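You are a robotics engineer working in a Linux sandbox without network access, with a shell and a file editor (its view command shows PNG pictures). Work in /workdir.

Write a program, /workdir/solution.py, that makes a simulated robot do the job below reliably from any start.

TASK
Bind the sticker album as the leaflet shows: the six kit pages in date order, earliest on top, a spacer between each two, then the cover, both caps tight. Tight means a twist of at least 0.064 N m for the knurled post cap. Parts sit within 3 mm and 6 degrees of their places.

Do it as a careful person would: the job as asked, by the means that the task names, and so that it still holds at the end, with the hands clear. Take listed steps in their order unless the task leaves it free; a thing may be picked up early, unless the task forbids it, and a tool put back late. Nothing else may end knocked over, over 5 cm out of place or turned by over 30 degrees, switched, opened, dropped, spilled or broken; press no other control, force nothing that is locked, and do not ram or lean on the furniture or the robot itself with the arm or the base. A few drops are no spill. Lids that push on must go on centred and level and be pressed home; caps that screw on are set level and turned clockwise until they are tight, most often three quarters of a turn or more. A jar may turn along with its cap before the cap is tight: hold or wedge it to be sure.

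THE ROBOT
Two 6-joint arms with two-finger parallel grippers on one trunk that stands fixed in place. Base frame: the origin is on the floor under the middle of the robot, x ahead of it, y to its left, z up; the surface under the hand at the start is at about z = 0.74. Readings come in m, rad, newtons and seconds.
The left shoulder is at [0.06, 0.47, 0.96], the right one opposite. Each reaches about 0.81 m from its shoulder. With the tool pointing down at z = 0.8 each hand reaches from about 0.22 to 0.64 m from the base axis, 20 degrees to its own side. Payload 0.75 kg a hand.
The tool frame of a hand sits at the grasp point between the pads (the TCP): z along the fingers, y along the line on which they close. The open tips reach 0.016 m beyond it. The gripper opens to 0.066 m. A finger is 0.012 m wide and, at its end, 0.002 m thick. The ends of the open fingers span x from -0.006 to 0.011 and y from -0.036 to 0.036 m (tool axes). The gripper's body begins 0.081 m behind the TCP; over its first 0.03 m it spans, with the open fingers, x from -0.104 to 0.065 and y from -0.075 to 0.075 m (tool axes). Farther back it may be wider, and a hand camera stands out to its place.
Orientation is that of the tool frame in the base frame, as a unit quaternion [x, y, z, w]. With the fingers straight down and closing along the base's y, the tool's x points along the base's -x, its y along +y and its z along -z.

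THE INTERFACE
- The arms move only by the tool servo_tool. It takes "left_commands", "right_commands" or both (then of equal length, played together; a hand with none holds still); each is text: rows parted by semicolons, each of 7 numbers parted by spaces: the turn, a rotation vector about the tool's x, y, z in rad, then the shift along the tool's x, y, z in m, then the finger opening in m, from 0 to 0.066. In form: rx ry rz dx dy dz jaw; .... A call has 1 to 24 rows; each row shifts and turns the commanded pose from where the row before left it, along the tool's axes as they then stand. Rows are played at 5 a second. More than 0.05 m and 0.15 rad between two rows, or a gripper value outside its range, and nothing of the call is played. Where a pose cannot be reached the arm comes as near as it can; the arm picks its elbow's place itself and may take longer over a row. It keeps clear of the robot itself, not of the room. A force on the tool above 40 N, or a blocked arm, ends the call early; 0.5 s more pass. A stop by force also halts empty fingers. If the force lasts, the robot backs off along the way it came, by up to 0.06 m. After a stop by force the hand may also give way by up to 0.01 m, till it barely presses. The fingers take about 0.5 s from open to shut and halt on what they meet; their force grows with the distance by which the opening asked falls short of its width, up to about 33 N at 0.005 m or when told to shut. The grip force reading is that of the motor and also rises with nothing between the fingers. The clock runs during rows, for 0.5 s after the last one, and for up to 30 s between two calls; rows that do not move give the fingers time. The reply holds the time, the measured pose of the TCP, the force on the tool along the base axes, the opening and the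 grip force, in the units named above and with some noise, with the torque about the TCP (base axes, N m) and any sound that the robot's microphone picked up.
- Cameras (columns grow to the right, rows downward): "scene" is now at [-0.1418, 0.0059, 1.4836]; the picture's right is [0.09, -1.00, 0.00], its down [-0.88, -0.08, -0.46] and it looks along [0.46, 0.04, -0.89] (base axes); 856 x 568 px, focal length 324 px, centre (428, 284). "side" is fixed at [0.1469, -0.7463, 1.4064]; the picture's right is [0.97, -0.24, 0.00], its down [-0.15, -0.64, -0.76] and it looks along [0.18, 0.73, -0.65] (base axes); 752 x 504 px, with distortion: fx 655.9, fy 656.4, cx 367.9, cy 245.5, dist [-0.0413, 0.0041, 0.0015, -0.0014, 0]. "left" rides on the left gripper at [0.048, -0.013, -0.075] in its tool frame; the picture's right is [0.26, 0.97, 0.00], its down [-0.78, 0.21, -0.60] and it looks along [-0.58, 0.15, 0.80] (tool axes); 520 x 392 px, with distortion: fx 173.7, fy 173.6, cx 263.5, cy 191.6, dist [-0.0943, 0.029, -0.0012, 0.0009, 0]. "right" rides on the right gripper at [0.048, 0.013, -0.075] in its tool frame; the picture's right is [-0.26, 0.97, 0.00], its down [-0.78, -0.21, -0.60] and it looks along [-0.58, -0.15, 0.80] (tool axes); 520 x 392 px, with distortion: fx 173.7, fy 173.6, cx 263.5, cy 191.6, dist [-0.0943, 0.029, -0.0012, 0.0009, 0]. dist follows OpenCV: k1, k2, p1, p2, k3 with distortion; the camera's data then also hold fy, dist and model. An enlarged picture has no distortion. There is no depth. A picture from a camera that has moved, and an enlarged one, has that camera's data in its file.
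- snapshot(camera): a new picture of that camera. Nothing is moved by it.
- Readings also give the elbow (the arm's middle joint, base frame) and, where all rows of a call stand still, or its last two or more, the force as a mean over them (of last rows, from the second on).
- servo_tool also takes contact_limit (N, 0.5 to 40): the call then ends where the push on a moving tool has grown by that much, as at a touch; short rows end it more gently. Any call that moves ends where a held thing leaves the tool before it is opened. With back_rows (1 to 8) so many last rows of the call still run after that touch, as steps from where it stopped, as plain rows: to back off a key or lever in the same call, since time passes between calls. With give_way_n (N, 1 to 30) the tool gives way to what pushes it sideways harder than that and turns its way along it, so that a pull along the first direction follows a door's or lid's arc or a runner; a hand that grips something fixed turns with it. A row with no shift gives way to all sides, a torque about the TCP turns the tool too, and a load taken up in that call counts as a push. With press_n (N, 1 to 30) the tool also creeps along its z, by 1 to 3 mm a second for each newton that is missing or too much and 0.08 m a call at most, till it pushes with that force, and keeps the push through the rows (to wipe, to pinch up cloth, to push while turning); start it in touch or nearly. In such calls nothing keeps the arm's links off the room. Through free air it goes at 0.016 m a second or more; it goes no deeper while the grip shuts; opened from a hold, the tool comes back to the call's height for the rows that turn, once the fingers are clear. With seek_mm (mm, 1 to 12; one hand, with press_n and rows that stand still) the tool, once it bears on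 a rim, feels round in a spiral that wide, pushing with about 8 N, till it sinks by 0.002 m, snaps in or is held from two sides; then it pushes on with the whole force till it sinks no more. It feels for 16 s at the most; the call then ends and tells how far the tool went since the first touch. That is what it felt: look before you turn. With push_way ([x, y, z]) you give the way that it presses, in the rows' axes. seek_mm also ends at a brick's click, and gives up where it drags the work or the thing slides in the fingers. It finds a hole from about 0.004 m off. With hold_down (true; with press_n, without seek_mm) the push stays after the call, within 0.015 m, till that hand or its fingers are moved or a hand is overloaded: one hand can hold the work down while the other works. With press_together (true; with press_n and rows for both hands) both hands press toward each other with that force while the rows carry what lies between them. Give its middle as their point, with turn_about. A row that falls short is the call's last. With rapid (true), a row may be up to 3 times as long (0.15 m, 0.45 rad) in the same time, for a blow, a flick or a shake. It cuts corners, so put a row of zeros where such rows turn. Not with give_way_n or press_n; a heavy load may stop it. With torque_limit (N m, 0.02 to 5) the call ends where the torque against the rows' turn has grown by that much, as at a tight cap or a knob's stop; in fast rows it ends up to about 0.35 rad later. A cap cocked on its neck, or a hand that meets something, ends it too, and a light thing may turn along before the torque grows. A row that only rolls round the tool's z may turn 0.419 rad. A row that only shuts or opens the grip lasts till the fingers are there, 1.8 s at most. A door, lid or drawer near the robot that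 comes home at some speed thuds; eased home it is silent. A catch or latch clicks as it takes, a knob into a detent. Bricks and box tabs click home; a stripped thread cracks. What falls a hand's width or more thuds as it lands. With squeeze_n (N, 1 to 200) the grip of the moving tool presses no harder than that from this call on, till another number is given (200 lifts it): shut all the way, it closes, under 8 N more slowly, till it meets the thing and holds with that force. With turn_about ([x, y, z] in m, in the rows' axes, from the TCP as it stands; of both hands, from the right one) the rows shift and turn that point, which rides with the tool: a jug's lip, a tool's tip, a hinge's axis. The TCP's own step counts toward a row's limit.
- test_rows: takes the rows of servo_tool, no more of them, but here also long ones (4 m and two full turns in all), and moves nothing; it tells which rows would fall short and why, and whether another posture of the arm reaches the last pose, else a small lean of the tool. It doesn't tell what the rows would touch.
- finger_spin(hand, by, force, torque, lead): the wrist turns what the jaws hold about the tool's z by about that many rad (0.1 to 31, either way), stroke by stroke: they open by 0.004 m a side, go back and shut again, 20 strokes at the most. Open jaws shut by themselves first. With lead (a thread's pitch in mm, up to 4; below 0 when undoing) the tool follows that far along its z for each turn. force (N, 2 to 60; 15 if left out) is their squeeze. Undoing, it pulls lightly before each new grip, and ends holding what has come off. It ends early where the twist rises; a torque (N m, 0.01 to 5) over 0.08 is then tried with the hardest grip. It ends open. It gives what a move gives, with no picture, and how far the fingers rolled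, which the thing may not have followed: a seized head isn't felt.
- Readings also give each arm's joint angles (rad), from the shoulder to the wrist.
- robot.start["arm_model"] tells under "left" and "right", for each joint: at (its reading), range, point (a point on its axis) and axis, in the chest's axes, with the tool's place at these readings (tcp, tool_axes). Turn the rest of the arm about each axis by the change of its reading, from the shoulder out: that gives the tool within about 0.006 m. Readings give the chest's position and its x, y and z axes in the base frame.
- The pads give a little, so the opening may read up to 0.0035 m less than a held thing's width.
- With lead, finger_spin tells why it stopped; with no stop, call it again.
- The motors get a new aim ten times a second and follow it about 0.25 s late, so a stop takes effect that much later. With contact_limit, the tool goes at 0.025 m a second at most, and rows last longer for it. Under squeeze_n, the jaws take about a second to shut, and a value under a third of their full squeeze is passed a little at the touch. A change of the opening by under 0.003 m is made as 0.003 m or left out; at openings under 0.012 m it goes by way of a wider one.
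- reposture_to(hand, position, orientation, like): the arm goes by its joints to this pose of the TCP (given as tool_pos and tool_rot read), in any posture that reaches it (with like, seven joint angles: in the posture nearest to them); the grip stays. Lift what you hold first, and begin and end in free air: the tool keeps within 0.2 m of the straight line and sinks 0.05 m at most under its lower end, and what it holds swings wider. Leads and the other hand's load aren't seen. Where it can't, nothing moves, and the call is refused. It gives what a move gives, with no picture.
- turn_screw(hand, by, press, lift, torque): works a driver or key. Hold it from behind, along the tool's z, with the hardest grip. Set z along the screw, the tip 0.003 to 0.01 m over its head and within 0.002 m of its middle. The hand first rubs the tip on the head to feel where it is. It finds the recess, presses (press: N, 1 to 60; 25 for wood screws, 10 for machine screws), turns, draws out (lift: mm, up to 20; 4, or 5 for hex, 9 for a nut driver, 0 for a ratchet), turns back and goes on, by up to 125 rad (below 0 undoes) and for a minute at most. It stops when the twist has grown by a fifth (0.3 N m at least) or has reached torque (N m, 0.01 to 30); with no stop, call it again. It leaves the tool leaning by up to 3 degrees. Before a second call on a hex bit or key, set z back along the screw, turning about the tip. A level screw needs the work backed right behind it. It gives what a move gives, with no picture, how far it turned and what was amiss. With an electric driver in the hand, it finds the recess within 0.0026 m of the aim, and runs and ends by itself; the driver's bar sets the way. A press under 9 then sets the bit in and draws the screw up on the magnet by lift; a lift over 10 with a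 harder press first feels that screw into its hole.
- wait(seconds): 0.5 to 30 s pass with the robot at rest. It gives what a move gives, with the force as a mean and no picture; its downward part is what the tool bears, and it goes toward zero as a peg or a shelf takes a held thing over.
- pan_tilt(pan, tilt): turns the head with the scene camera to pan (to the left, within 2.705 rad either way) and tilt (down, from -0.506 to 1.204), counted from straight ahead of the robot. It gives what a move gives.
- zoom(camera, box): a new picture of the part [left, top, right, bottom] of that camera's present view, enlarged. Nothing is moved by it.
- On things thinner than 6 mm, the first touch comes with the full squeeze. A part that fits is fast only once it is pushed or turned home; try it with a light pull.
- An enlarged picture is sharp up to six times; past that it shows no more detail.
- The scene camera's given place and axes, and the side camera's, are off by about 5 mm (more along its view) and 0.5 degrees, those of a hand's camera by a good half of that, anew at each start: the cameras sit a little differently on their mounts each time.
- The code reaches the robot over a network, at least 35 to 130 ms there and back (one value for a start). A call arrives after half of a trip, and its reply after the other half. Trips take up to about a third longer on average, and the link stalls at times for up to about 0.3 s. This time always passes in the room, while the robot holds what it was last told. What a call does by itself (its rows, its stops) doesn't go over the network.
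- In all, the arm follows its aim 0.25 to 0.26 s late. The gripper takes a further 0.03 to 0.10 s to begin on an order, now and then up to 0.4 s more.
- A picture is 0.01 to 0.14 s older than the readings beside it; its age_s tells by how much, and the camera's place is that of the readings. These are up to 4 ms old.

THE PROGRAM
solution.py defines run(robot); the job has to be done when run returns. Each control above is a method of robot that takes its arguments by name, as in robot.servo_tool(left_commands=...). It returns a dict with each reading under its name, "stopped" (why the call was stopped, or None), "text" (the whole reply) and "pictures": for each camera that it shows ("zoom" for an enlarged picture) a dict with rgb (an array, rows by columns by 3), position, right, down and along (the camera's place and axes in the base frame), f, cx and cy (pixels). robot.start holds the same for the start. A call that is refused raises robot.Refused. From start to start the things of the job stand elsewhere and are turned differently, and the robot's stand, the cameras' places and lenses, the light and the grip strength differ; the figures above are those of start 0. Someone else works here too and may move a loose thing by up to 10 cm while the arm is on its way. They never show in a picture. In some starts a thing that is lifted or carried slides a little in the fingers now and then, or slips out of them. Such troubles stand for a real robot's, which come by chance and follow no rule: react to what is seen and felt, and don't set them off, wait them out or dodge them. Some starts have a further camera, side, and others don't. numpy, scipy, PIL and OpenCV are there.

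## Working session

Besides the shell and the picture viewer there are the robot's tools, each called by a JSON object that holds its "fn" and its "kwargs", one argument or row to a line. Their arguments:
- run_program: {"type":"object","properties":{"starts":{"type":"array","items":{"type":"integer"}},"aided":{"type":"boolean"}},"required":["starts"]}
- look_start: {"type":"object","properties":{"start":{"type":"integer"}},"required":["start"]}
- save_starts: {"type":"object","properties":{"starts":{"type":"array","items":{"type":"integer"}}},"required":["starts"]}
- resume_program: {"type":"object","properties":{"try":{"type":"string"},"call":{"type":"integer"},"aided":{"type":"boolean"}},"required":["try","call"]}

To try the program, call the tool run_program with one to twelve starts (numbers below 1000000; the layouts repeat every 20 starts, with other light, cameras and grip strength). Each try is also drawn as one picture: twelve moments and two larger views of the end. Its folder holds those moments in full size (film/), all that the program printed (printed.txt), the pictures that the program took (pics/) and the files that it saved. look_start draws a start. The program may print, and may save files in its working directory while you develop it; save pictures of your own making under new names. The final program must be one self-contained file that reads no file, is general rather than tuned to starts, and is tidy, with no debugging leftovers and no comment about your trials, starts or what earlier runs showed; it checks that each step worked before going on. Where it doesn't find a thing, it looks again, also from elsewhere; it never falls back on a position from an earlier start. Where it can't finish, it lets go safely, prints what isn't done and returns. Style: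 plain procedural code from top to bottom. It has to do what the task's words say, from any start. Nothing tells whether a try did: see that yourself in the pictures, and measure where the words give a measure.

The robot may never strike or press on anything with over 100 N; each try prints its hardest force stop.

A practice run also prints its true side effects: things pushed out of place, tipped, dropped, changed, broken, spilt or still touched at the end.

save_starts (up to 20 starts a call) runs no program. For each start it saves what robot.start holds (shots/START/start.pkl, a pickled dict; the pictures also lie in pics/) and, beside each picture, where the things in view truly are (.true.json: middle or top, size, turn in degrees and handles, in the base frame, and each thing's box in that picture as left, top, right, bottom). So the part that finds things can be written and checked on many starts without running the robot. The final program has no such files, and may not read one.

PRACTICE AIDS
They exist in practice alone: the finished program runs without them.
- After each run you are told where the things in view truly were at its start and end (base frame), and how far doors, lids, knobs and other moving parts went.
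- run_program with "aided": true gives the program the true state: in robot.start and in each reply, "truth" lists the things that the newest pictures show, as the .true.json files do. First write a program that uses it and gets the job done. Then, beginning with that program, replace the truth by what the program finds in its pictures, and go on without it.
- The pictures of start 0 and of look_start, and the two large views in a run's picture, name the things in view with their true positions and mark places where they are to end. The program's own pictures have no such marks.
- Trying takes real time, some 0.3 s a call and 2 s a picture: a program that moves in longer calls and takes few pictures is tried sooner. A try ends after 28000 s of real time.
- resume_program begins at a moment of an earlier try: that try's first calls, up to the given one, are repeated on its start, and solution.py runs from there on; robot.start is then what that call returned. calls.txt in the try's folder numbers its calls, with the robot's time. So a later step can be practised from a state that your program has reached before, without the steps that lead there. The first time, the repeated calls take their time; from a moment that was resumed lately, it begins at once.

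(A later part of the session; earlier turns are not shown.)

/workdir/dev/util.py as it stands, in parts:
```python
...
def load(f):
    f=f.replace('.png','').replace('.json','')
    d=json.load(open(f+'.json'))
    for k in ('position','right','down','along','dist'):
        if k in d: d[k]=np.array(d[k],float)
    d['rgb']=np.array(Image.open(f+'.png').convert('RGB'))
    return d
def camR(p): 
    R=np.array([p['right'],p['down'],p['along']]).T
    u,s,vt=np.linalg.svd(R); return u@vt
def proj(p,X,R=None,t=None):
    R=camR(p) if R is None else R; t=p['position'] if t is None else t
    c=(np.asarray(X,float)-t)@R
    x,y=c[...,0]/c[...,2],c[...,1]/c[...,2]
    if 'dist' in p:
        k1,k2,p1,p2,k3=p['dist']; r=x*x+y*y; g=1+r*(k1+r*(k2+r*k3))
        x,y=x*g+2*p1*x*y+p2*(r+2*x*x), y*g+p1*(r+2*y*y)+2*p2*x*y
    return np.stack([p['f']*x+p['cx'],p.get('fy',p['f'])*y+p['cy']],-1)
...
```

View /workdir/tmp/a.png

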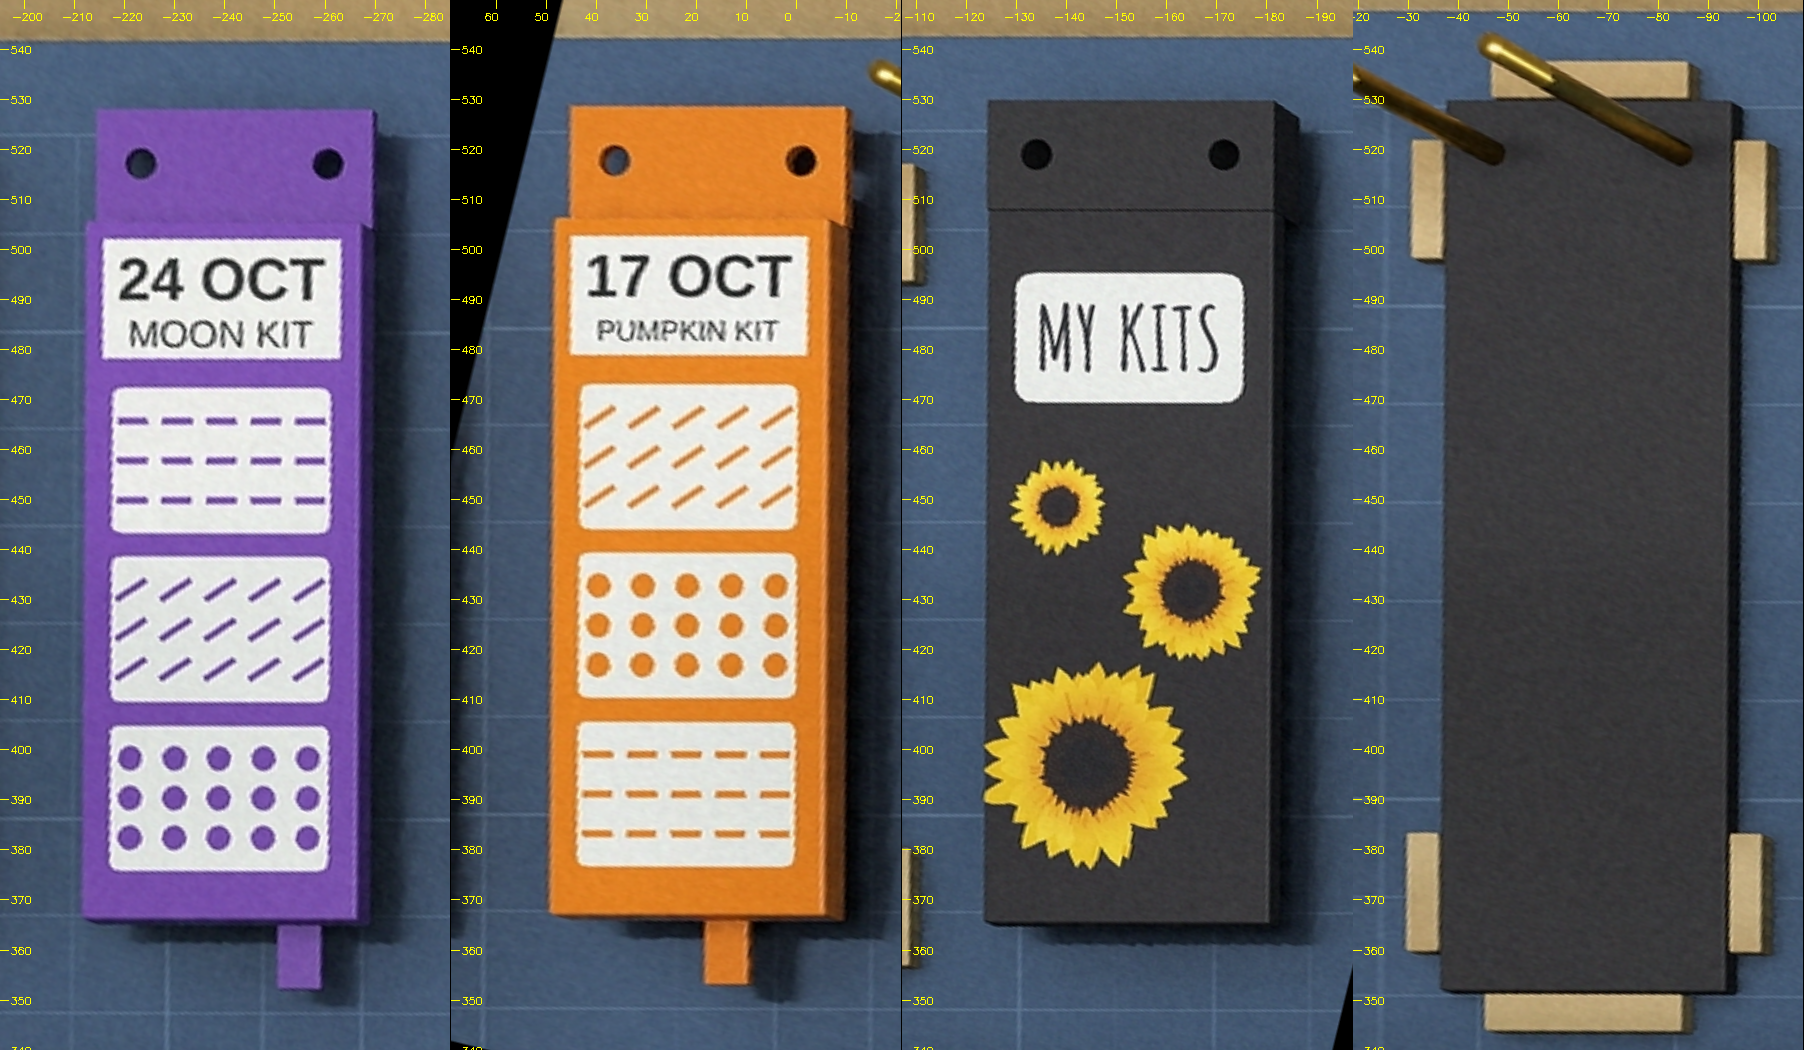

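View /workdir/tmp/b.png

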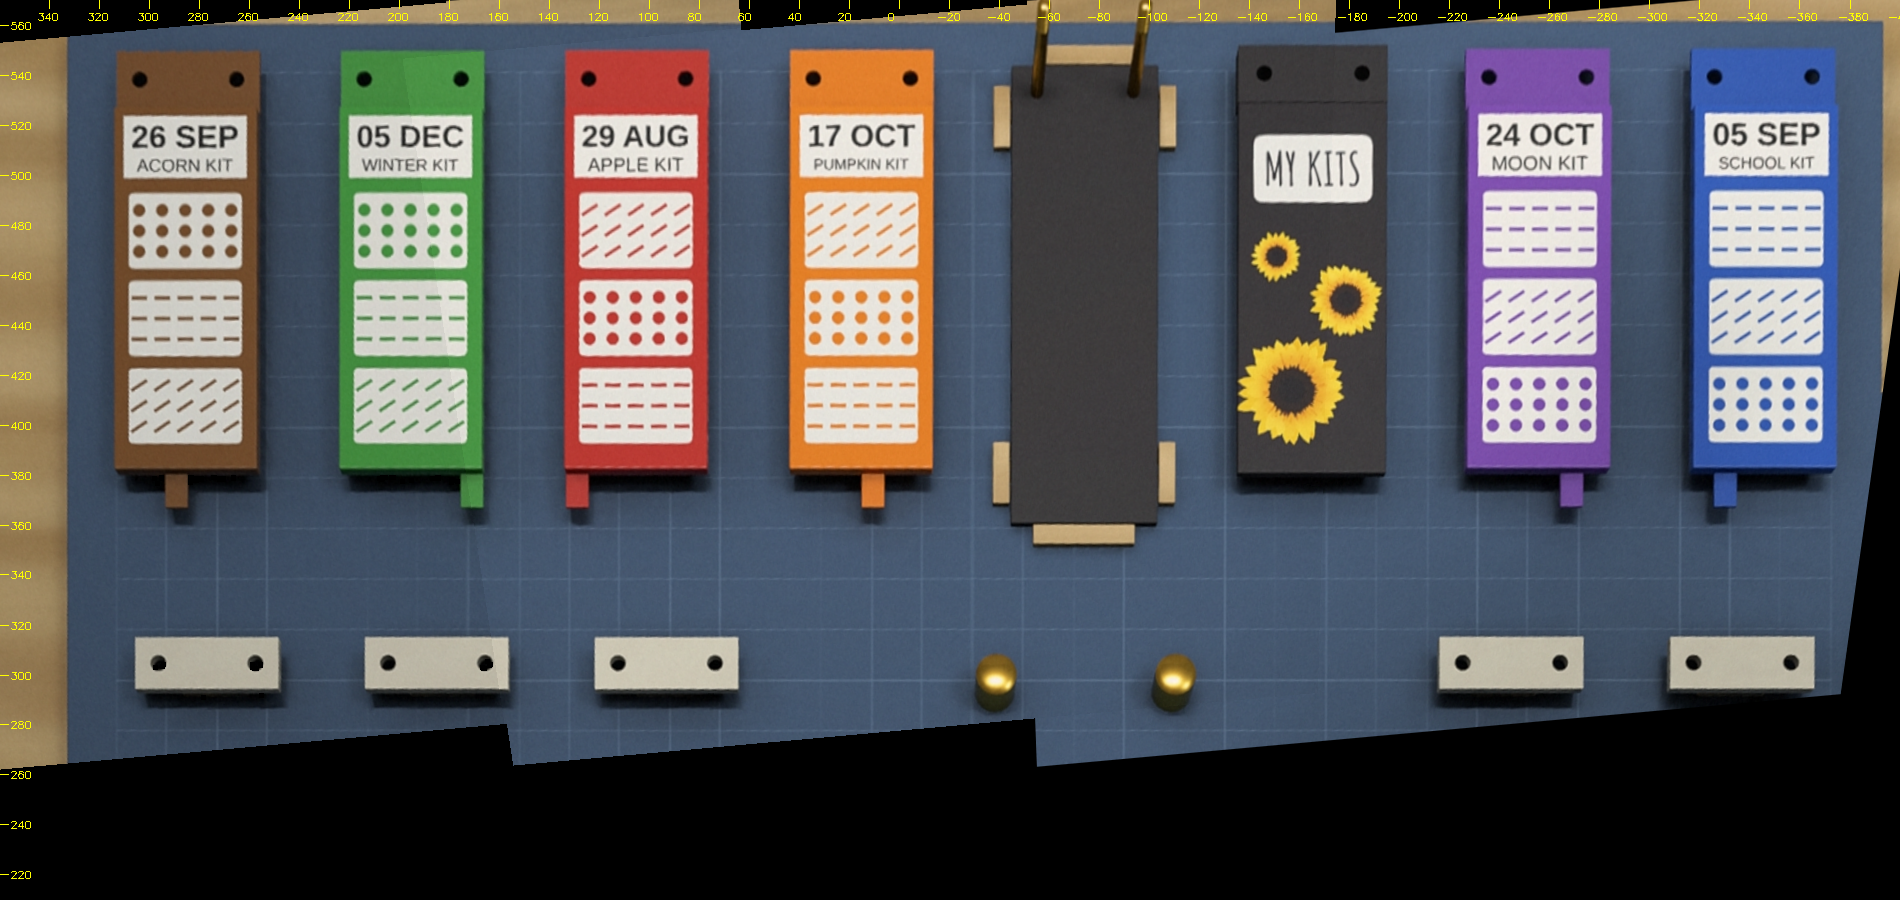

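```bash
cd /workdir; cat > dev/fit0.py <<'E'
import sys; sys.path.insert(0,'dev')
from util import *
def gridsegs():
    S=[]
    for x in np.arange(-0.14,0.1401,0.02):
        for y in np.arange(-0.34,0.3399,0.02): S.append([x,y+0.01,0, 0,0.008,0, 1,0,0])
    for y in np.arange(-0.34,0.3401,0.02):
        for x in np.arange(-0.14,0.1399,0.02): S.append([x+0.01,y,0, 0.008,0,0, 0,1,0])
    return np.array(S)
def ridge(p,R,t,S,U,n=41,K=12):
    img=p['rgb'].astype(np.float32)
    M,H,N=S[:,:3],S[:,3:6],S[:,6:9]
    u=np.linspace(-U,U,n); s=np.linspace(-1,1,K)
    X=M[:,None,None]+H[:,None,None]*s[None,None,:,None]+N[:,None,None]*u[None,:,None,None]
    uv=(proj(p,X,R,t)-0.5).astype(np.float32)
    h,w=img.shape[:2]
    ok=((uv[...,0]>0)&(uv[...,0]<w-1)&(uv[...,1]>0)&(uv[...,1]<h-1)).all((1,2))&(((M-t)@R)[:,2]>0.02)
    v=cv2.remap(img,uv[...,0].reshape(len(S),-1),uv[...,1].reshape(len(S),-1),cv2.INTER_LINEAR).reshape(len(S),n,K,3)
    blue=(v[...,2]>v[...,0]*1.15)&(v[...,2]<v[...,0]*2.6)&(v[...,1]>v[...,0]*1.05)
    ok&=blue.mean((1,2))>0.98
    L=np.log(v.mean(-1).mean(-1)+5)
    from scipy.ndimage import gaussian_filter1d as g
    du=2*U/(n-1)
    r=g(L,0.0003/du,axis=1,mode='nearest')-g(L,0.001/du,axis=1,mode='nearest')
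    k=np.clip(r[:,2:-2].argmax(1)+2,1,n-2); i=np.arange(len(S))
    a,b,c=r[i,k-1],r[i,k],r[i,k+1]
    off=u[k]+du*np.clip(0.5*(a-c)/(a-2*b+c-1e-9),-1,1)
    return off,b,ok
def solve(p,R,t,M,H,obs,sc):
    from scipy.optimize import least_squares
    a=proj(p,M-H*0.1,R,t);b=proj(p,M+H*0.1,R,t); d=(b-a); d/=np.linalg.norm(d,axis=1)[:,None]; n=np.stack([-d[:,1],d[:,0]],1)
    def f(x): return ((proj(p,M,Rot.from_rotvec(x[:3]).as_matrix()@R,t+x[3:])-obs)*n).sum(1)
    r=least_squares(f,np.zeros(6),loss='cauchy',f_scale=sc,x_scale=[1,1,1,.3,.3,.3])
    return Rot.from_rotvec(r.x[:3]).as_matrix()@R,t+r.x[3:],f(r.x)
if __name__=='__main__':
    D='runs/004_start0/pics/'
    P=[load(D+f+'_zoom') for f in ('005','006','007')]
    R=camR(P[0]); t=P[0]['position']+[-0.0105,0.011,0]
    S=gridsegs(); S[:,:3]+=[0.39,-0.02,0.749]
    from scipy.optimize import least_squares
    for U in (0.006,0.004,0.002,0.002):
        data=[]
        for p in P:
            off,b,ok=ridge(p,R,t,S,U); ok&=b>0.004
            M=S[ok,:3];obs=proj(p,M+S[ok,6:9]*off[ok,None],R,t)
            d=proj(p,M+S[ok,3:6],R,t)-proj(p,M,R,t); d/=np.linalg.norm(d,axis=1)[:,None]
            data.append((p,M,obs,np.stack([-d[:,1],d[:,0]],1),S[ok],off[ok]))
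        def f(x): return np.concatenate([((proj(p,M,Rot.from_rotvec(x[:3]).as_matrix()@R,t+x[3:])-obs)*n).sum(1) for p,M,obs,n,_,_ in data])
        r=least_squares(f,np.zeros(6),loss='cauchy',f_scale=U*300)
        R=Rot.from_rotvec(r.x[:3]).as_matrix()@R;t=t+r.x[3:]
        print(U,len(r.fun),np.median(abs(f(r.x))),t-P[0]['position'],np.degrees(Rot.from_matrix(R@camR(P[0]).T).as_rotvec()))
    SS=np.concatenate([d[4] for d in data]);off=np.concatenate([d[5] for d in data])
    for ax in (0,1):
        m=SS[:,6+ax]==1
        print([(round(v,2),round(np.median(off[m&(abs(SS[:,ax]-v)<1e-4)])*1e3,2)) for v in np.unique(SS[m,ax].round(4)).tolist()])
    pickle.dump((R,t),open('tmp/scenecam.pkl','wb'))
E
python3 dev/fit0.py | sed 's/np.float64//g'
```

```text
0.006 388 4.588511689122654 [-0.00066324  0.005196   -0.00349762] [0.19757741 0.31400814 0.1024128 ]
0.004 416 0.26867950246284034 [-0.00062864  0.0045099  -0.00356546] [0.23279824 0.31352895 0.12779163]
0.002 442 0.2269558341873448 [-0.00062657  0.00471139 -0.00359866] [0.22196603 0.31277562 0.11962226]
0.002 443 0.2243666859778205 [-0.00062922  0.0047258  -0.00359953] [0.22120179 0.31259435 0.11910116]
[(0.27, (-0.01)), (0.29, (-0.15)), (0.31, (0.02)), (0.33, (0.02)), (0.35, (0.02)), (0.37, (0.0)), (0.39, (-0.19)), (0.41, (-0.05)), (0.43, (-0.03)), (0.45, (-0.02)), (0.47, (-0.01)), (0.49, (-0.22)), (0.51, (-0.04)), (0.53, (0.23))]
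[(-0.36, (0.16)), (-0.34, (0.54)), (-0.32, (0.23)), (-0.3, (-0.0)), (-0.28, (1.14)), (-0.26, (-0.04)), (-0.24, (0.35)), (-0.22, (0.03)), (-0.2, (-0.3)), (-0.18, (0.1)), (-0.16, (-0.24)), (-0.14, (0.18)), (-0.12, (-0.09)), (-0.1, (-0.39)), (-0.08, (-0.11)), (-0.06, (-0.36)), (-0.04, (0.08)), (-0.02, (0.13)), (0.0, (0.14)), (0.02, (-0.2)), (0.04, (0.21)), (0.06, (1.9)), (0.08, (0.24)), (0.1, (-0.08)), (0.12, (0.31)), (0.14, (-0.03)), (0.16, (-0.33)), (0.18, (0.17)), (0.2, (0.48)), (0.22, (0.12)), (0.24, (-0.23)), (0.26, (0.06)), (0.28, (-0.11)), (0.3, (0.29)), (0.32, (-0.05))]
```

```bash
cd /workdir; cat > dev/o2.py <<'E'
import sys; sys.path.insert(0,'dev')
from util import *
from scipy.ndimage import gaussian_filter1d as g
from scipy.signal import find_peaks
R,t=pickle.load(open('tmp/scenecam.pkl','rb'))
D='runs/004_start0/pics/'
P={f:load(D+f+'_zoom') for f in ('005','006','007')}
def prof(p,A,B,W,n=3000,th=0.15):
    A,B,W=map(np.array,(A,B,W))
    u=np.linspace(0,1,n); X=A+(B-A)*u[:,None,None]+W*np.linspace(-1,1,15)[None,:,None]
    uv=(proj(p,X,R,t)-0.5).astype(np.float32)
    v=cv2.remap(p['rgb'].astype(np.float32),uv[...,0],uv[...,1],cv2.INTER_CUBIC).mean(1)
    du=np.linalg.norm(B-A)/n
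    d=np.linalg.norm(g(v,0.0002/du,axis=0,order=1),axis=1)/du/1000
    k,_=find_peaks(d,height=d.max()*th)
    ax=np.argmax(abs(B-A))
    return [(round(float(X[i,7,ax]*1e3),2),int(d[i])) for i in k]
for name,yc,f in (('green',0.2,'005'),('red',0.112,'006'),('orange',0.024,'006'),('purple',-0.24,'007')):
    print(name)
    print(' x @761',prof(P[f],[0.36,yc-0.0135,0.761],[0.51,yc-0.0135,0.761],[0,0.0005,0],th=0.5))
    print(' x hole',prof(P[f],[0.505,yc-0.019,0.758],[0.54,yc-0.019,0.758],[0,0.0003,0]))
    print(' y hole',[(round(a-yc*1e3,2),b) for a,b in prof(P[f],[0.519,yc-0.035,0.758],[0.519,yc+0.035,0.758],[0.0003,0,0])])
    for x in (0.503,0.4725,0.404): print(' y',x,[(round(a-yc*1e3,2),b) for a,b in prof(P[f],[x,yc-0.035,0.761],[x,yc+0.035,0.761],[0.0005,0,0])])
    print(' tab',[(round(a-yc*1e3,2),b) for a,b in prof(P[f],[0.356,yc-0.035,0.758],[0.356,yc+0.035,0.758],[0.0005,0,0],th=.3)])
    print(' end',prof(P[f],[0.355,yc+0.012,0.761],[0.375,yc+0.012,0.761],[0,0.0005,0]))
yc=-0.152;p=P['007']
print('cover x',prof(p,[0.355,yc-0.019,0.760],[0.54,yc-0.019,0.760],[0,0.0003,0],th=0.06))
print('cover y',[(round(a-yc*1e3,2),b) for a,b in prof(p,[0.492,yc-0.035,0.76],[0.492,yc+0.035,0.76],[0.0005,0,0],th=.06)])
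yc=-0.064;p=P['006']
print('back x',prof(p,[0.335,yc,0.752],[0.56,yc,0.752],[0,0.003,0],th=0.1))
print('back stop x',prof(p,[0.335,yc-0.032,0.7515],[0.56,yc-0.032,0.7515],[0,0.001,0],th=0.3))
for x in (0.51,0.37,0.345,0.534): print('back y',[(round(a-yc*1e3,2),b) for a,b in prof(p,[x,yc-0.042,0.7515],[x,yc+0.042,0.7515],[0.001,0,0],th=.1)])
p=P['006'];yc=0.1
print('sp x',prof(p,[0.27,yc-0.019,0.760],[0.31,yc-0.019,0.760],[0,0.0003,0],th=0.2))
print('sp y',[(round(a-yc*1e3,2),b) for a,b in prof(p,[0.29,yc-0.035,0.76],[0.29,yc+0.035,0.76],[0.0003,0,0],th=.2)])
E
python3 dev/o2.py
```

```text
green
 x @761 [(365.15, 135), (375.01, 201), (404.36, 214), (409.07, 202), (438.48, 255), (443.13, 209), (472.44, 181), (478.09, 222), (491.44, 179), (496.95, 166), (502.35, 181)]
 x hole [(505.35, 137), (516.25, 144), (522.04, 119), (530.29, 41), (539.67, 23)]
 y hole [(-29.86, 25), (-29.07, 30), (-28.14, 102), (-21.91, 165), (-16.05, 168), (16.07, 170), (22.05, 160), (28.18, 63)]
 y 0.503 [(-31.57, 21), (-29.58, 17), (-28.09, 69), (-23.91, 37), (-22.65, 16), (-20.88, 15), (-19.97, 14), (-19.1, 14), (-16.63, 14), (-14.55, 25), (-13.67, 10), (-12.69, 13), (-10.17, 10), (-7.95, 11), (-6.27, 10), (-2.04, 14), (0.11, 15), (0.71, 12), (1.58, 13), (2.56, 10), (4.35, 26), (5.26, 12), (8.62, 11), (10.73, 20), (11.54, 10), (13.39, 12), (16.3, 11), (17.12, 21), (18.82, 13), (21.14, 12), (23.03, 31), (23.98, 33), (27.76, 66), (31.62, 11)]
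 y 0.4725 [(-31.55, 23), (-30.4, 18), (-28.14, 81), (-27.04, 13), (-21.35, 76), (-20.23, 27), (20.04, 20), (21.49, 73), (27.74, 82)]
 y 0.404 [(-27.9, 79), (-21.44, 142), (15.93, 22), (21.6, 146), (27.72, 84)]
 tab [(-27.74, 117), (-19.06, 104)]
 end [(356.33, 92), (362.59, 47), (365.25, 133), (366.27, 22), (374.69, 142)]
red
 x @761 [(374.9, 260), (404.26, 286), (409.07, 223), (438.53, 234), (442.98, 216), (472.49, 195), (478.09, 208), (491.04, 245), (497.55, 255), (502.4, 232)]
 x hole [(505.35, 168), (516.33, 144), (522.06, 141), (530.38, 77), (537.57, 264)]
 y hole [(-33.3, 33), (-32.11, 40), (-28.11, 127), (-21.84, 174), (-15.93, 171), (16.14, 182), (22.02, 174), (28.25, 107)]
 y 0.503 [(-33.23, 35), (-32.43, 39), (-30.66, 15), (-28.09, 99), (-23.82, 45), (-21.93, 15), (-20.37, 23), (-18.68, 19), (-15.09, 15), (-13.83, 29), (-12.97, 22), (-12.27, 25), (-10.28, 23), (-7.5, 30), (-5.64, 21), (-1.6, 35), (-0.57, 17), (0.6, 18), (3.89, 16), (4.73, 39), (11.12, 26), (16.42, 19), (17.68, 27), (18.54, 15), (19.43, 15), (24.12, 17), (27.93, 95)]
 y 0.4725 [(-33.32, 26), (-32.46, 36), (-28.11, 102), (-21.23, 79), (20.37, 29), (21.58, 78), (27.95, 102)]
 y 0.404 [(-33.41, 29), (-32.46, 34), (-28.21, 102), (-21.35, 151), (21.53, 140), (27.86, 103)]
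 tab [(-33.11, 38), (18.92, 117), (27.72, 112)]
 end [(356.05, 57), (362.62, 47), (365.24, 173), (366.12, 67), (374.65, 170)]
orange
 x @761 [(365.2, 192), (374.95, 183), (404.16, 195), (409.02, 177), (438.53, 165), (442.98, 166), (472.59, 161), (478.24, 174), (481.09, 109), (497.3, 112), (498.55, 120), (502.45, 167)]
 x hole [(505.35, 130), (516.33, 195), (522.24, 171), (530.47, 122)]
 y hole [(-28.02, 160), (-21.79, 238), (-15.88, 265), (16.21, 240), (22.09, 272), (28.21, 184)]
 y 0.503 [(-27.88, 161), (-23.82, 56), (-19.92, 28), (4.94, 27), (28.02, 180)]
 y 0.4725 [(-27.83, 195), (-21.28, 66), (8.51, 30), (21.49, 63), (27.95, 168)]
 y 0.404 [(-27.88, 170), (-21.49, 107), (21.7, 102), (27.97, 163)]
 tab [(-9.0, 204), (-0.22, 216)]
 end [(356.25, 60), (362.54, 58), (365.28, 200), (366.27, 79), (374.64, 133)]
purple
 x @761 [(363.1, 120), (365.2, 167), (375.01, 201), (404.31, 191), (409.12, 192), (438.58, 185), (442.98, 231), (472.49, 186), (478.29, 180), (485.89, 127), (498.55, 116), (502.45, 206)]
 x hole [(505.41, 222), (506.51, 36), (516.34, 151), (522.35, 151), (530.34, 56)]
 y hole [(-27.95, 61), (-21.86, 183), (-16.02, 205), (16.16, 186), (21.98, 200), (28.07, 186)]
 y 0.503 [(-27.74, 77), (-23.87, 61), (-22.93, 21), (-20.67, 37), (-16.63, 20), (-14.51, 29), (-10.66, 18), (-8.3, 25), (-6.48, 23), (-3.89, 17), (-2.3, 21), (-0.22, 26), (3.72, 35), (4.49, 19), (9.84, 38), (10.68, 21), (14.97, 17), (15.88, 34), (19.69, 18), (22.12, 23), (23.75, 23), (28.02, 118), (31.73, 24)]
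 y 0.4725 [(-27.67, 83), (-21.42, 75), (-20.23, 26), (20.06, 32), (21.35, 81), (27.95, 130), (29.21, 34), (32.04, 19)]
 y 0.404 [(-27.67, 86), (-21.56, 144), (21.58, 170), (27.9, 137)]
 tab [(-18.29, 87), (-9.49, 142)]
 end [(356.05, 70), (362.7, 63), (365.24, 173), (366.16, 31), (374.7, 141)]
cover x [(355.68, 78), (359.32, 20), (364.13, 101), (417.3, 20), (418.48, 189), (420.88, 24), (426.19, 23), (427.24, 31), (428.35, 125), (429.39, 142), (430.44, 139), (431.68, 67), (432.85, 102), (433.65, 37), (434.64, 47), (441.73, 218), (469.12, 284), (493.98, 21), (495.34, 303), (496.57, 19), (507.43, 36), (508.29, 45), (516.13, 85), (522.17, 97), (530.07, 75), (535.0, 31), (535.74, 271), (536.55, 23)]
cover y [(-28.84, 60), (-23.0, 309), (22.02, 24), (23.14, 358), (24.1, 31), (28.81, 71), (29.7, 48), (33.37, 34)]
back x [(340.55, 92), (341.9, 254), (349.4, 266), (350.38, 77), (530.37, 181), (537.64, 129), (546.57, 76), (557.15, 330)]
back stop x [(356.68, 87), (358.26, 232), (382.19, 151), (496.15, 84), (498.1, 223), (522.19, 109), (547.17, 96)]
back y [(-36.73, 29), (-35.73, 205), (-34.83, 26), (-29.4, 216), (-28.39, 37), (28.64, 68), (29.62, 260), (35.98, 188)]
back y [(-35.81, 190), (-29.48, 244), (-28.44, 30), (28.61, 81), (29.54, 272), (35.95, 211)]
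back y [(-19.79, 209), (19.17, 23), (20.01, 225)]
back y [(-23.46, 73), (-21.53, 68), (-18.56, 245), (15.48, 229), (16.88, 29), (18.61, 43), (20.43, 78)]
sp x [(278.22, 80), (279.96, 370), (287.23, 349), (291.22, 75), (293.1, 279), (300.22, 225)]
sp y [(-28.07, 287), (-21.88, 370), (-16.89, 106), (-15.86, 304), (16.07, 350), (21.04, 96), (22.05, 248), (28.18, 287)]
```

```bash
cd /workdir
cat > dev/logwrap.py <<'E'


class _Log:
    def __init__(s, robot):
        s.r = robot; s.start = robot.start; s.Refused = robot.Refused; s.log = []; s.n = 0
    def __getattr__(s, name):
        f = getattr(s.r, name)
        def g(**kw):
            s.n += 1
            r = f(**kw)
            s.log.append((s.n, name, kw, {k: v for k, v in r.items() if k != 'pictures'}))
            return r
        return g
    def note(s, *a):
        s.log.append((s.n, 'note', a, None))
    def save(s):
        import pickle
        pickle.dump(({k: v for k, v in s.start.items() if k != 'pictures'}, s.log), open('log.pkl', 'wb'))


_run = run


def run(robot):
    w = _Log(robot)
    try:
        _run(w)
    finally:
        w.save()
E
cat > dev/kin.py <<'E'
import numpy as np, cv2
from scipy.spatial.transform import Rotation as Rot
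DOWN=np.diag([-1.,1,-1])
J6=[0,1,3,4,5,6]
def rot(v): return Rot.from_rotvec(v).as_matrix()
def logr(R): return Rot.from_matrix(R).as_rotvec()
def orient(pitch=0,yaw=0,roll=0): return rot([0,0,np.radians(yaw)])@rot([np.radians(roll),0,0])@rot([0,-np.radians(pitch),0])@DOWN
def mk(start,h):
    m=start['arm_model'][h]; c=np.array(start['chest position'])
    ax=np.array(m['axis'])[J6]; ax/=np.linalg.norm(ax,axis=1)[:,None]
    return dict(at=np.array(m['at'])[J6],ax=ax,pt=np.array(m['point'])[J6]+c,p=np.array(m['tcp'])+c,R=Rot.from_matrix(np.array(m['tool_axes']).T).as_matrix(),rng=np.array(m['range'])[J6])
def fk(m,q):
    R=np.eye(3);t=np.zeros(3);A=[];P=[]
    for a,p,d in zip(m['ax'],m['pt'],q-m['at']):
        A.append(R@a);P.append(R@p+t)
        Q=rot(a*d); t=t+R@(p-Q@p); R=R@Q
    p=R@m['p']+t;A=np.array(A)
    return p,R@m['R'],np.vstack([np.cross(A,p-np.array(P)).T,A.T])
def ik(m,p,R,q):
    q=q.copy()
    for i in range(40):
        p0,R0,J=fk(m,q); e=np.r_[p-p0,logr(R@R0.T)]
        if abs(e).max()<1e-6: break
        d=np.linalg.solve(J.T@J+1e-7*np.eye(6),J.T@e); q+=d*min(1,0.3/abs(d).max())
    return q
E
cat > dev/exp1.py <<'E'
def run(robot):
    s=robot.start
    rng=np.random.default_rng(1)
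    M={h:mk(s,h) for h in('left','right')}
    cmd={h:(np.array(s[h+'_tool_pos']),Rot.from_quat(s[h+'_tool_rot']).as_matrix()) for h in M}
    def move(h,p,R,jaw=0.066,step=0.03,still=0,**kw):
        p0,R0=cmd[h]; p=np.array(p,float)
        w=logr(R0.T@R)
        n=max(1,int(np.ceil(max(np.linalg.norm(p-p0)/step,np.linalg.norm(w)/0.12))))
        rows=[list(w/n)+list((R0@rot(w*i/n)).T@(p-p0)/n)+[jaw] for i in range(n)]+[[0]*6+[jaw]]*still
        r=robot.servo_tool(**{h+'_commands':';'.join(' '.join('%.7f'%v for v in x) for x in rows)},**kw)
        cmd[h]=(p,R); robot.note('cmd',h,p,R)
        return r
    move('left',[0.25,0.5,1.0],orient())
    h='right';m=M[h]
    p,R=np.array([0.40,-0.15,0.90]),orient(20)
    r=robot.reposture_to(hand=h,position=p.tolist(),orientation=Rot.from_matrix(R).as_quat().tolist(),like=s['right_joint angles']); cmd[h]=(p,R); print(r['text']); robot.note('cmd',h,p,R)
    # friction: single joint triangle waves, then random joint steps
    p,R=np.array([0.45,-0.08,0.84]),orient(25)
    move(h,p,R)
    q0=ik(m,p,R,m['at'])
    for k in [1,2,3,4,5,6,5,4,3,2,1,0,-1,-2,-3,-4,-5,-6,-5,-4,-3,-2,-1,0]:
        q=q0+k*0.004*np.array([1,1,-1,1,1,1])
        move(h,*fk(m,q)[:2])
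        if k%2==0: robot.snapshot(camera=h)
    q=q0.copy()
    for i in range(50):
        q=q0+rng.normal(size=6)*0.012
        move(h,*fk(m,q)[:2],still=i%2*2)
    for i in range(24):
        p=np.array([rng.uniform(0.27,0.47),rng.uniform(-0.33,-0.03),rng.uniform(0.83,0.88)]);R=orient(rng.uniform(15 if p[0]>0.4 else 0,40),rng.uniform(-10,10))
        move(h,p,R,still=1)
        robot.snapshot(camera=h)
E
cat dev/kin.py dev/exp1.py dev/logwrap.py > solution.py
```

```text
(no output)
```

{"fn": "run_program", "kwargs": {
  "starts": [0,5]
}}

```text
start 0: the program ran to its end; ended at 124 s after 137 calls; force stops 0; side effects: none; picture: runs/005_start0/film.png
truly, at the start (base frame, m): green winter kit page middle [0.441, 0.2, 0.759], turned -90.0 degrees; spacer strip middle [0.29, 0.28, 0.758], turned -90.0 degrees; purple moon kit page middle [0.441, -0.24, 0.759], turned -90.0 degrees; spacer strip middle [0.29, 0.19, 0.758], turned -90.0 degrees; orange pumpkin kit page middle [0.441, 0.024, 0.759], turned -90.0 degrees; spacer strip middle [0.29, 0.1, 0.758], turned -90.0 degrees; brown acorn kit page middle [0.441, 0.288, 0.759], turned -90.0 degrees; spacer strip middle [0.29, -0.23, 0.758], turned -90.0 degrees; blue school kit page middle [0.441, -0.328, 0.759], turned -90.0 degrees; spacer strip middle [0.29, -0.32, 0.758], turned -90.0 degrees; red apple kit page middle [0.441, 0.112, 0.759], turned -90.0 degrees; album front cover middle [0.447, -0.152, 0.757], turned -90.0 degrees; knurled post cap middle [0.285, -0.029, 0.756], turned 90.0 degrees; knurled post cap middle [0.285, -0.099, 0.756], turned 90.0 degrees; album back cover middle [0.44, -0.064, 0.769], turned -90.0 degrees; album board middle [0.39, -0.02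, 0.748], turned -90.0 degrees
truly, at the end (base frame, m): green winter kit page middle [0.441, 0.2, 0.759], turned -90.0 degrees; spacer strip middle [0.29, 0.28, 0.758], turned -90.0 degrees; purple moon kit page middle [0.441, -0.24, 0.759], turned -90.0 degrees; spacer strip middle [0.29, 0.19, 0.758], turned -90.0 degrees; orange pumpkin kit page middle [0.441, 0.024, 0.759], turned -90.0 degrees; spacer strip middle [0.29, 0.1, 0.758], turned -90.0 degrees; brown acorn kit page middle [0.441, 0.288, 0.759], turned -90.0 degrees; spacer strip middle [0.29, -0.23, 0.758], turned -90.0 degrees; blue school kit page middle [0.441, -0.328, 0.759], turned -90.0 degrees; spacer strip middle [0.29, -0.32, 0.758], turned -90.0 degrees; red apple kit page middle [0.441, 0.112, 0.759], turned -90.0 degrees; album front cover middle [0.447, -0.152, 0.757], turned -90.0 degrees; knurled post cap middle [0.285, -0.029, 0.756], turned 90.0 degrees; knurled post cap middle [0.285, -0.099, 0.756], turned 90.0 degrees; album back cover middle [0.44, -0.064, 0.769], turned -90.0 degrees; album board middle [0.39, -0.02, 0.748], turned -90.0 degrees
time: 4.4
left_tool_pos: [0.2537, 0.4993, 0.998]
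left_tool_rot: [-0.002, 1.0, -0.005, -0.001]
left_contact_force: [1.9, -0.3, 1.0]
left_torque: [0.01, -0.07, 0.02]
left_gripper_width: 0.0659
left_grip_force: 0.0
left_joint angles: [-0.159, -0.525, 0.0, 2.269, 0.009, 1.401, -0.159]
left_elbow: [-0.038, 0.4541, 1.249]
right_tool_pos: [0.3968, -0.1516, 0.881]
right_tool_rot: [-0.002, 0.988, -0.016, 0.156]
right_contact_force: [2.3, 3.7, -0.9]
right_torque: [-0.06, 0.09, -0.04]
right_gripper_width: 0.0659
right_grip_force: 0.0
right_joint angles: [0.867, 0.37, 0.0, 1.712, -0.33, 0.904, 1.049]
right_elbow: [0.1658, -0.345, 1.2179]
chest position: [-0.0001, -0.0, 0.96]
chest axes: [[1.0, 0.0, 0.0], [0.0, 1.0, 0.0], [0.0, 0.0, 1.0]]
head pan, tilt: [0.091, 1.089]

start 5: the program ran to its end; ended at 124 s after 137 calls; force stops 0; side effects: none; picture: runs/005_start5/film.png
truly, at the start (base frame, m): green winter kit page middle [0.441, 0.2, 0.759], turned -90.0 degrees; spacer strip middle [0.29, 0.28, 0.758], turned -90.0 degrees; purple moon kit page middle [0.441, -0.24, 0.759], turned -90.0 degrees; spacer strip middle [0.29, 0.19, 0.758], turned -90.0 degrees; orange pumpkin kit page middle [0.441, 0.024, 0.759], turned -90.0 degrees; spacer strip middle [0.29, 0.1, 0.758], turned -90.0 degrees; brown acorn kit page middle [0.441, 0.288, 0.759], turned -90.0 degrees; spacer strip middle [0.29, -0.23, 0.758], turned -90.0 degrees; blue school kit page middle [0.441, -0.328, 0.759], turned -90.0 degrees; spacer strip middle [0.29, -0.32, 0.758], turned -90.0 degrees; red apple kit page middle [0.441, 0.112, 0.759], turned -90.0 degrees; album front cover middle [0.447, -0.152, 0.757], turned -90.0 degrees; knurled post cap middle [0.285, -0.029, 0.756], turned 90.0 degrees; knurled post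 cap middle [0.284, -0.107, 0.756], turned -166.0 degrees; album back cover middle [0.44, -0.064, 0.769], turned -90.0 degrees; album board middle [0.39, -0.02, 0.748], turned -90.0 degrees
truly, at the end (base frame, m): green winter kit page middle [0.441, 0.2, 0.759], turned -90.0 degrees; spacer strip middle [0.29, 0.28, 0.758], turned -90.0 degrees; purple moon kit page middle [0.441, -0.24, 0.759], turned -90.0 degrees; spacer strip middle [0.29, 0.19, 0.758], turned -90.0 degrees; orange pumpkin kit page middle [0.441, 0.024, 0.759], turned -90.0 degrees; spacer strip middle [0.29, 0.1, 0.758], turned -90.0 degrees; brown acorn kit page middle [0.441, 0.288, 0.759], turned -90.0 degrees; spacer strip middle [0.29, -0.23, 0.758], turned -90.0 degrees; blue school kit page middle [0.441, -0.328, 0.759], turned -90.0 degrees; spacer strip middle [0.29, -0.32, 0.758], turned -90.0 degrees; red apple kit page middle [0.441, 0.112, 0.759], turned -90.0 degrees; album front cover middle [0.447, -0.152, 0.757], turned -90.0 degrees; knurled post cap middle [0.285, -0.029, 0.756], turned 90.0 degrees; knurled post cap middle [0.284, -0.107, 0.756], turned -166.0 degrees; album back cover middle [0.44, -0.064, 0.769], turned -90.0 degrees; album board middle [0.39, -0.02, 0.748], turned -90.0 degrees
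time: 4.1
left_tool_pos: [0.2557, 0.5, 0.9993]
left_tool_rot: [0.002, 1.0, -0.004, 0.0]
left_contact_force: [3.3, -0.3, -0.1]
left_torque: [0.06, -0.11, -0.01]
left_gripper_width: 0.066
left_grip_force: 0.0
left_joint angles: [-0.162, -0.52, 0.0, 2.262, 0.009, 1.401, -0.168]
left_elbow: [-0.0361, 0.4539, 1.25]
right_tool_pos: [0.398, -0.1492, 0.8991]
right_tool_rot: [0.002, 0.986, -0.001, 0.169]
right_contact_force: [0.5, 1.4, 1.5]
right_torque: [-0.04, 0.04, 0.01]
right_gripper_width: 0.066
right_grip_force: 0.0
right_joint angles: [0.869, 0.33, 0.0, 1.716, -0.333, 0.901, 1.054]
right_elbow: [0.1591, -0.3529, 1.2241]
chest position: [0.0, 0.0, 0.96]
chest axes: [[1.0, 0.0, 0.0], [0.0, 1.0, 0.0], [0.0, 0.0, 1.0]]
head pan, tilt: [0.082, 0.935]
```

```bash
cd /workdir; ls runs; ls runs/*start5; head -30 runs/*start5/printed.txt
```

```text
002_start0
003_start0
004_start0
005_start0
005_start5
calls.txt
film
film.png
log.pkl
pics
printed.txt
solution.py
time: 4.1
left_tool_pos: [0.2557, 0.5, 0.9993]
left_tool_rot: [0.002, 1.0, -0.004, 0.0]
left_contact_force: [3.3, -0.3, -0.1]
left_torque: [0.06, -0.11, -0.01]
left_gripper_width: 0.066
left_grip_force: 0.0
left_joint angles: [-0.162, -0.52, 0.0, 2.262, 0.009, 1.401, -0.168]
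left_elbow: [-0.0361, 0.4539, 1.25]
right_tool_pos: [0.398, -0.1492, 0.8991]
right_tool_rot: [0.002, 0.986, -0.001, 0.169]
right_contact_force: [0.5, 1.4, 1.5]
right_torque: [-0.04, 0.04, 0.01]
right_gripper_width: 0.066
right_grip_force: 0.0
right_joint angles: [0.869, 0.33, 0.0, 1.716, -0.333, 0.901, 1.054]
right_elbow: [0.1591, -0.3529, 1.2241]
chest position: [0.0, 0.0, 0.96]
chest axes: [[1.0, 0.0, 0.0], [0.0, 1.0, 0.0], [0.0, 0.0, 1.0]]
head pan, tilt: [0.082, 0.935]
```

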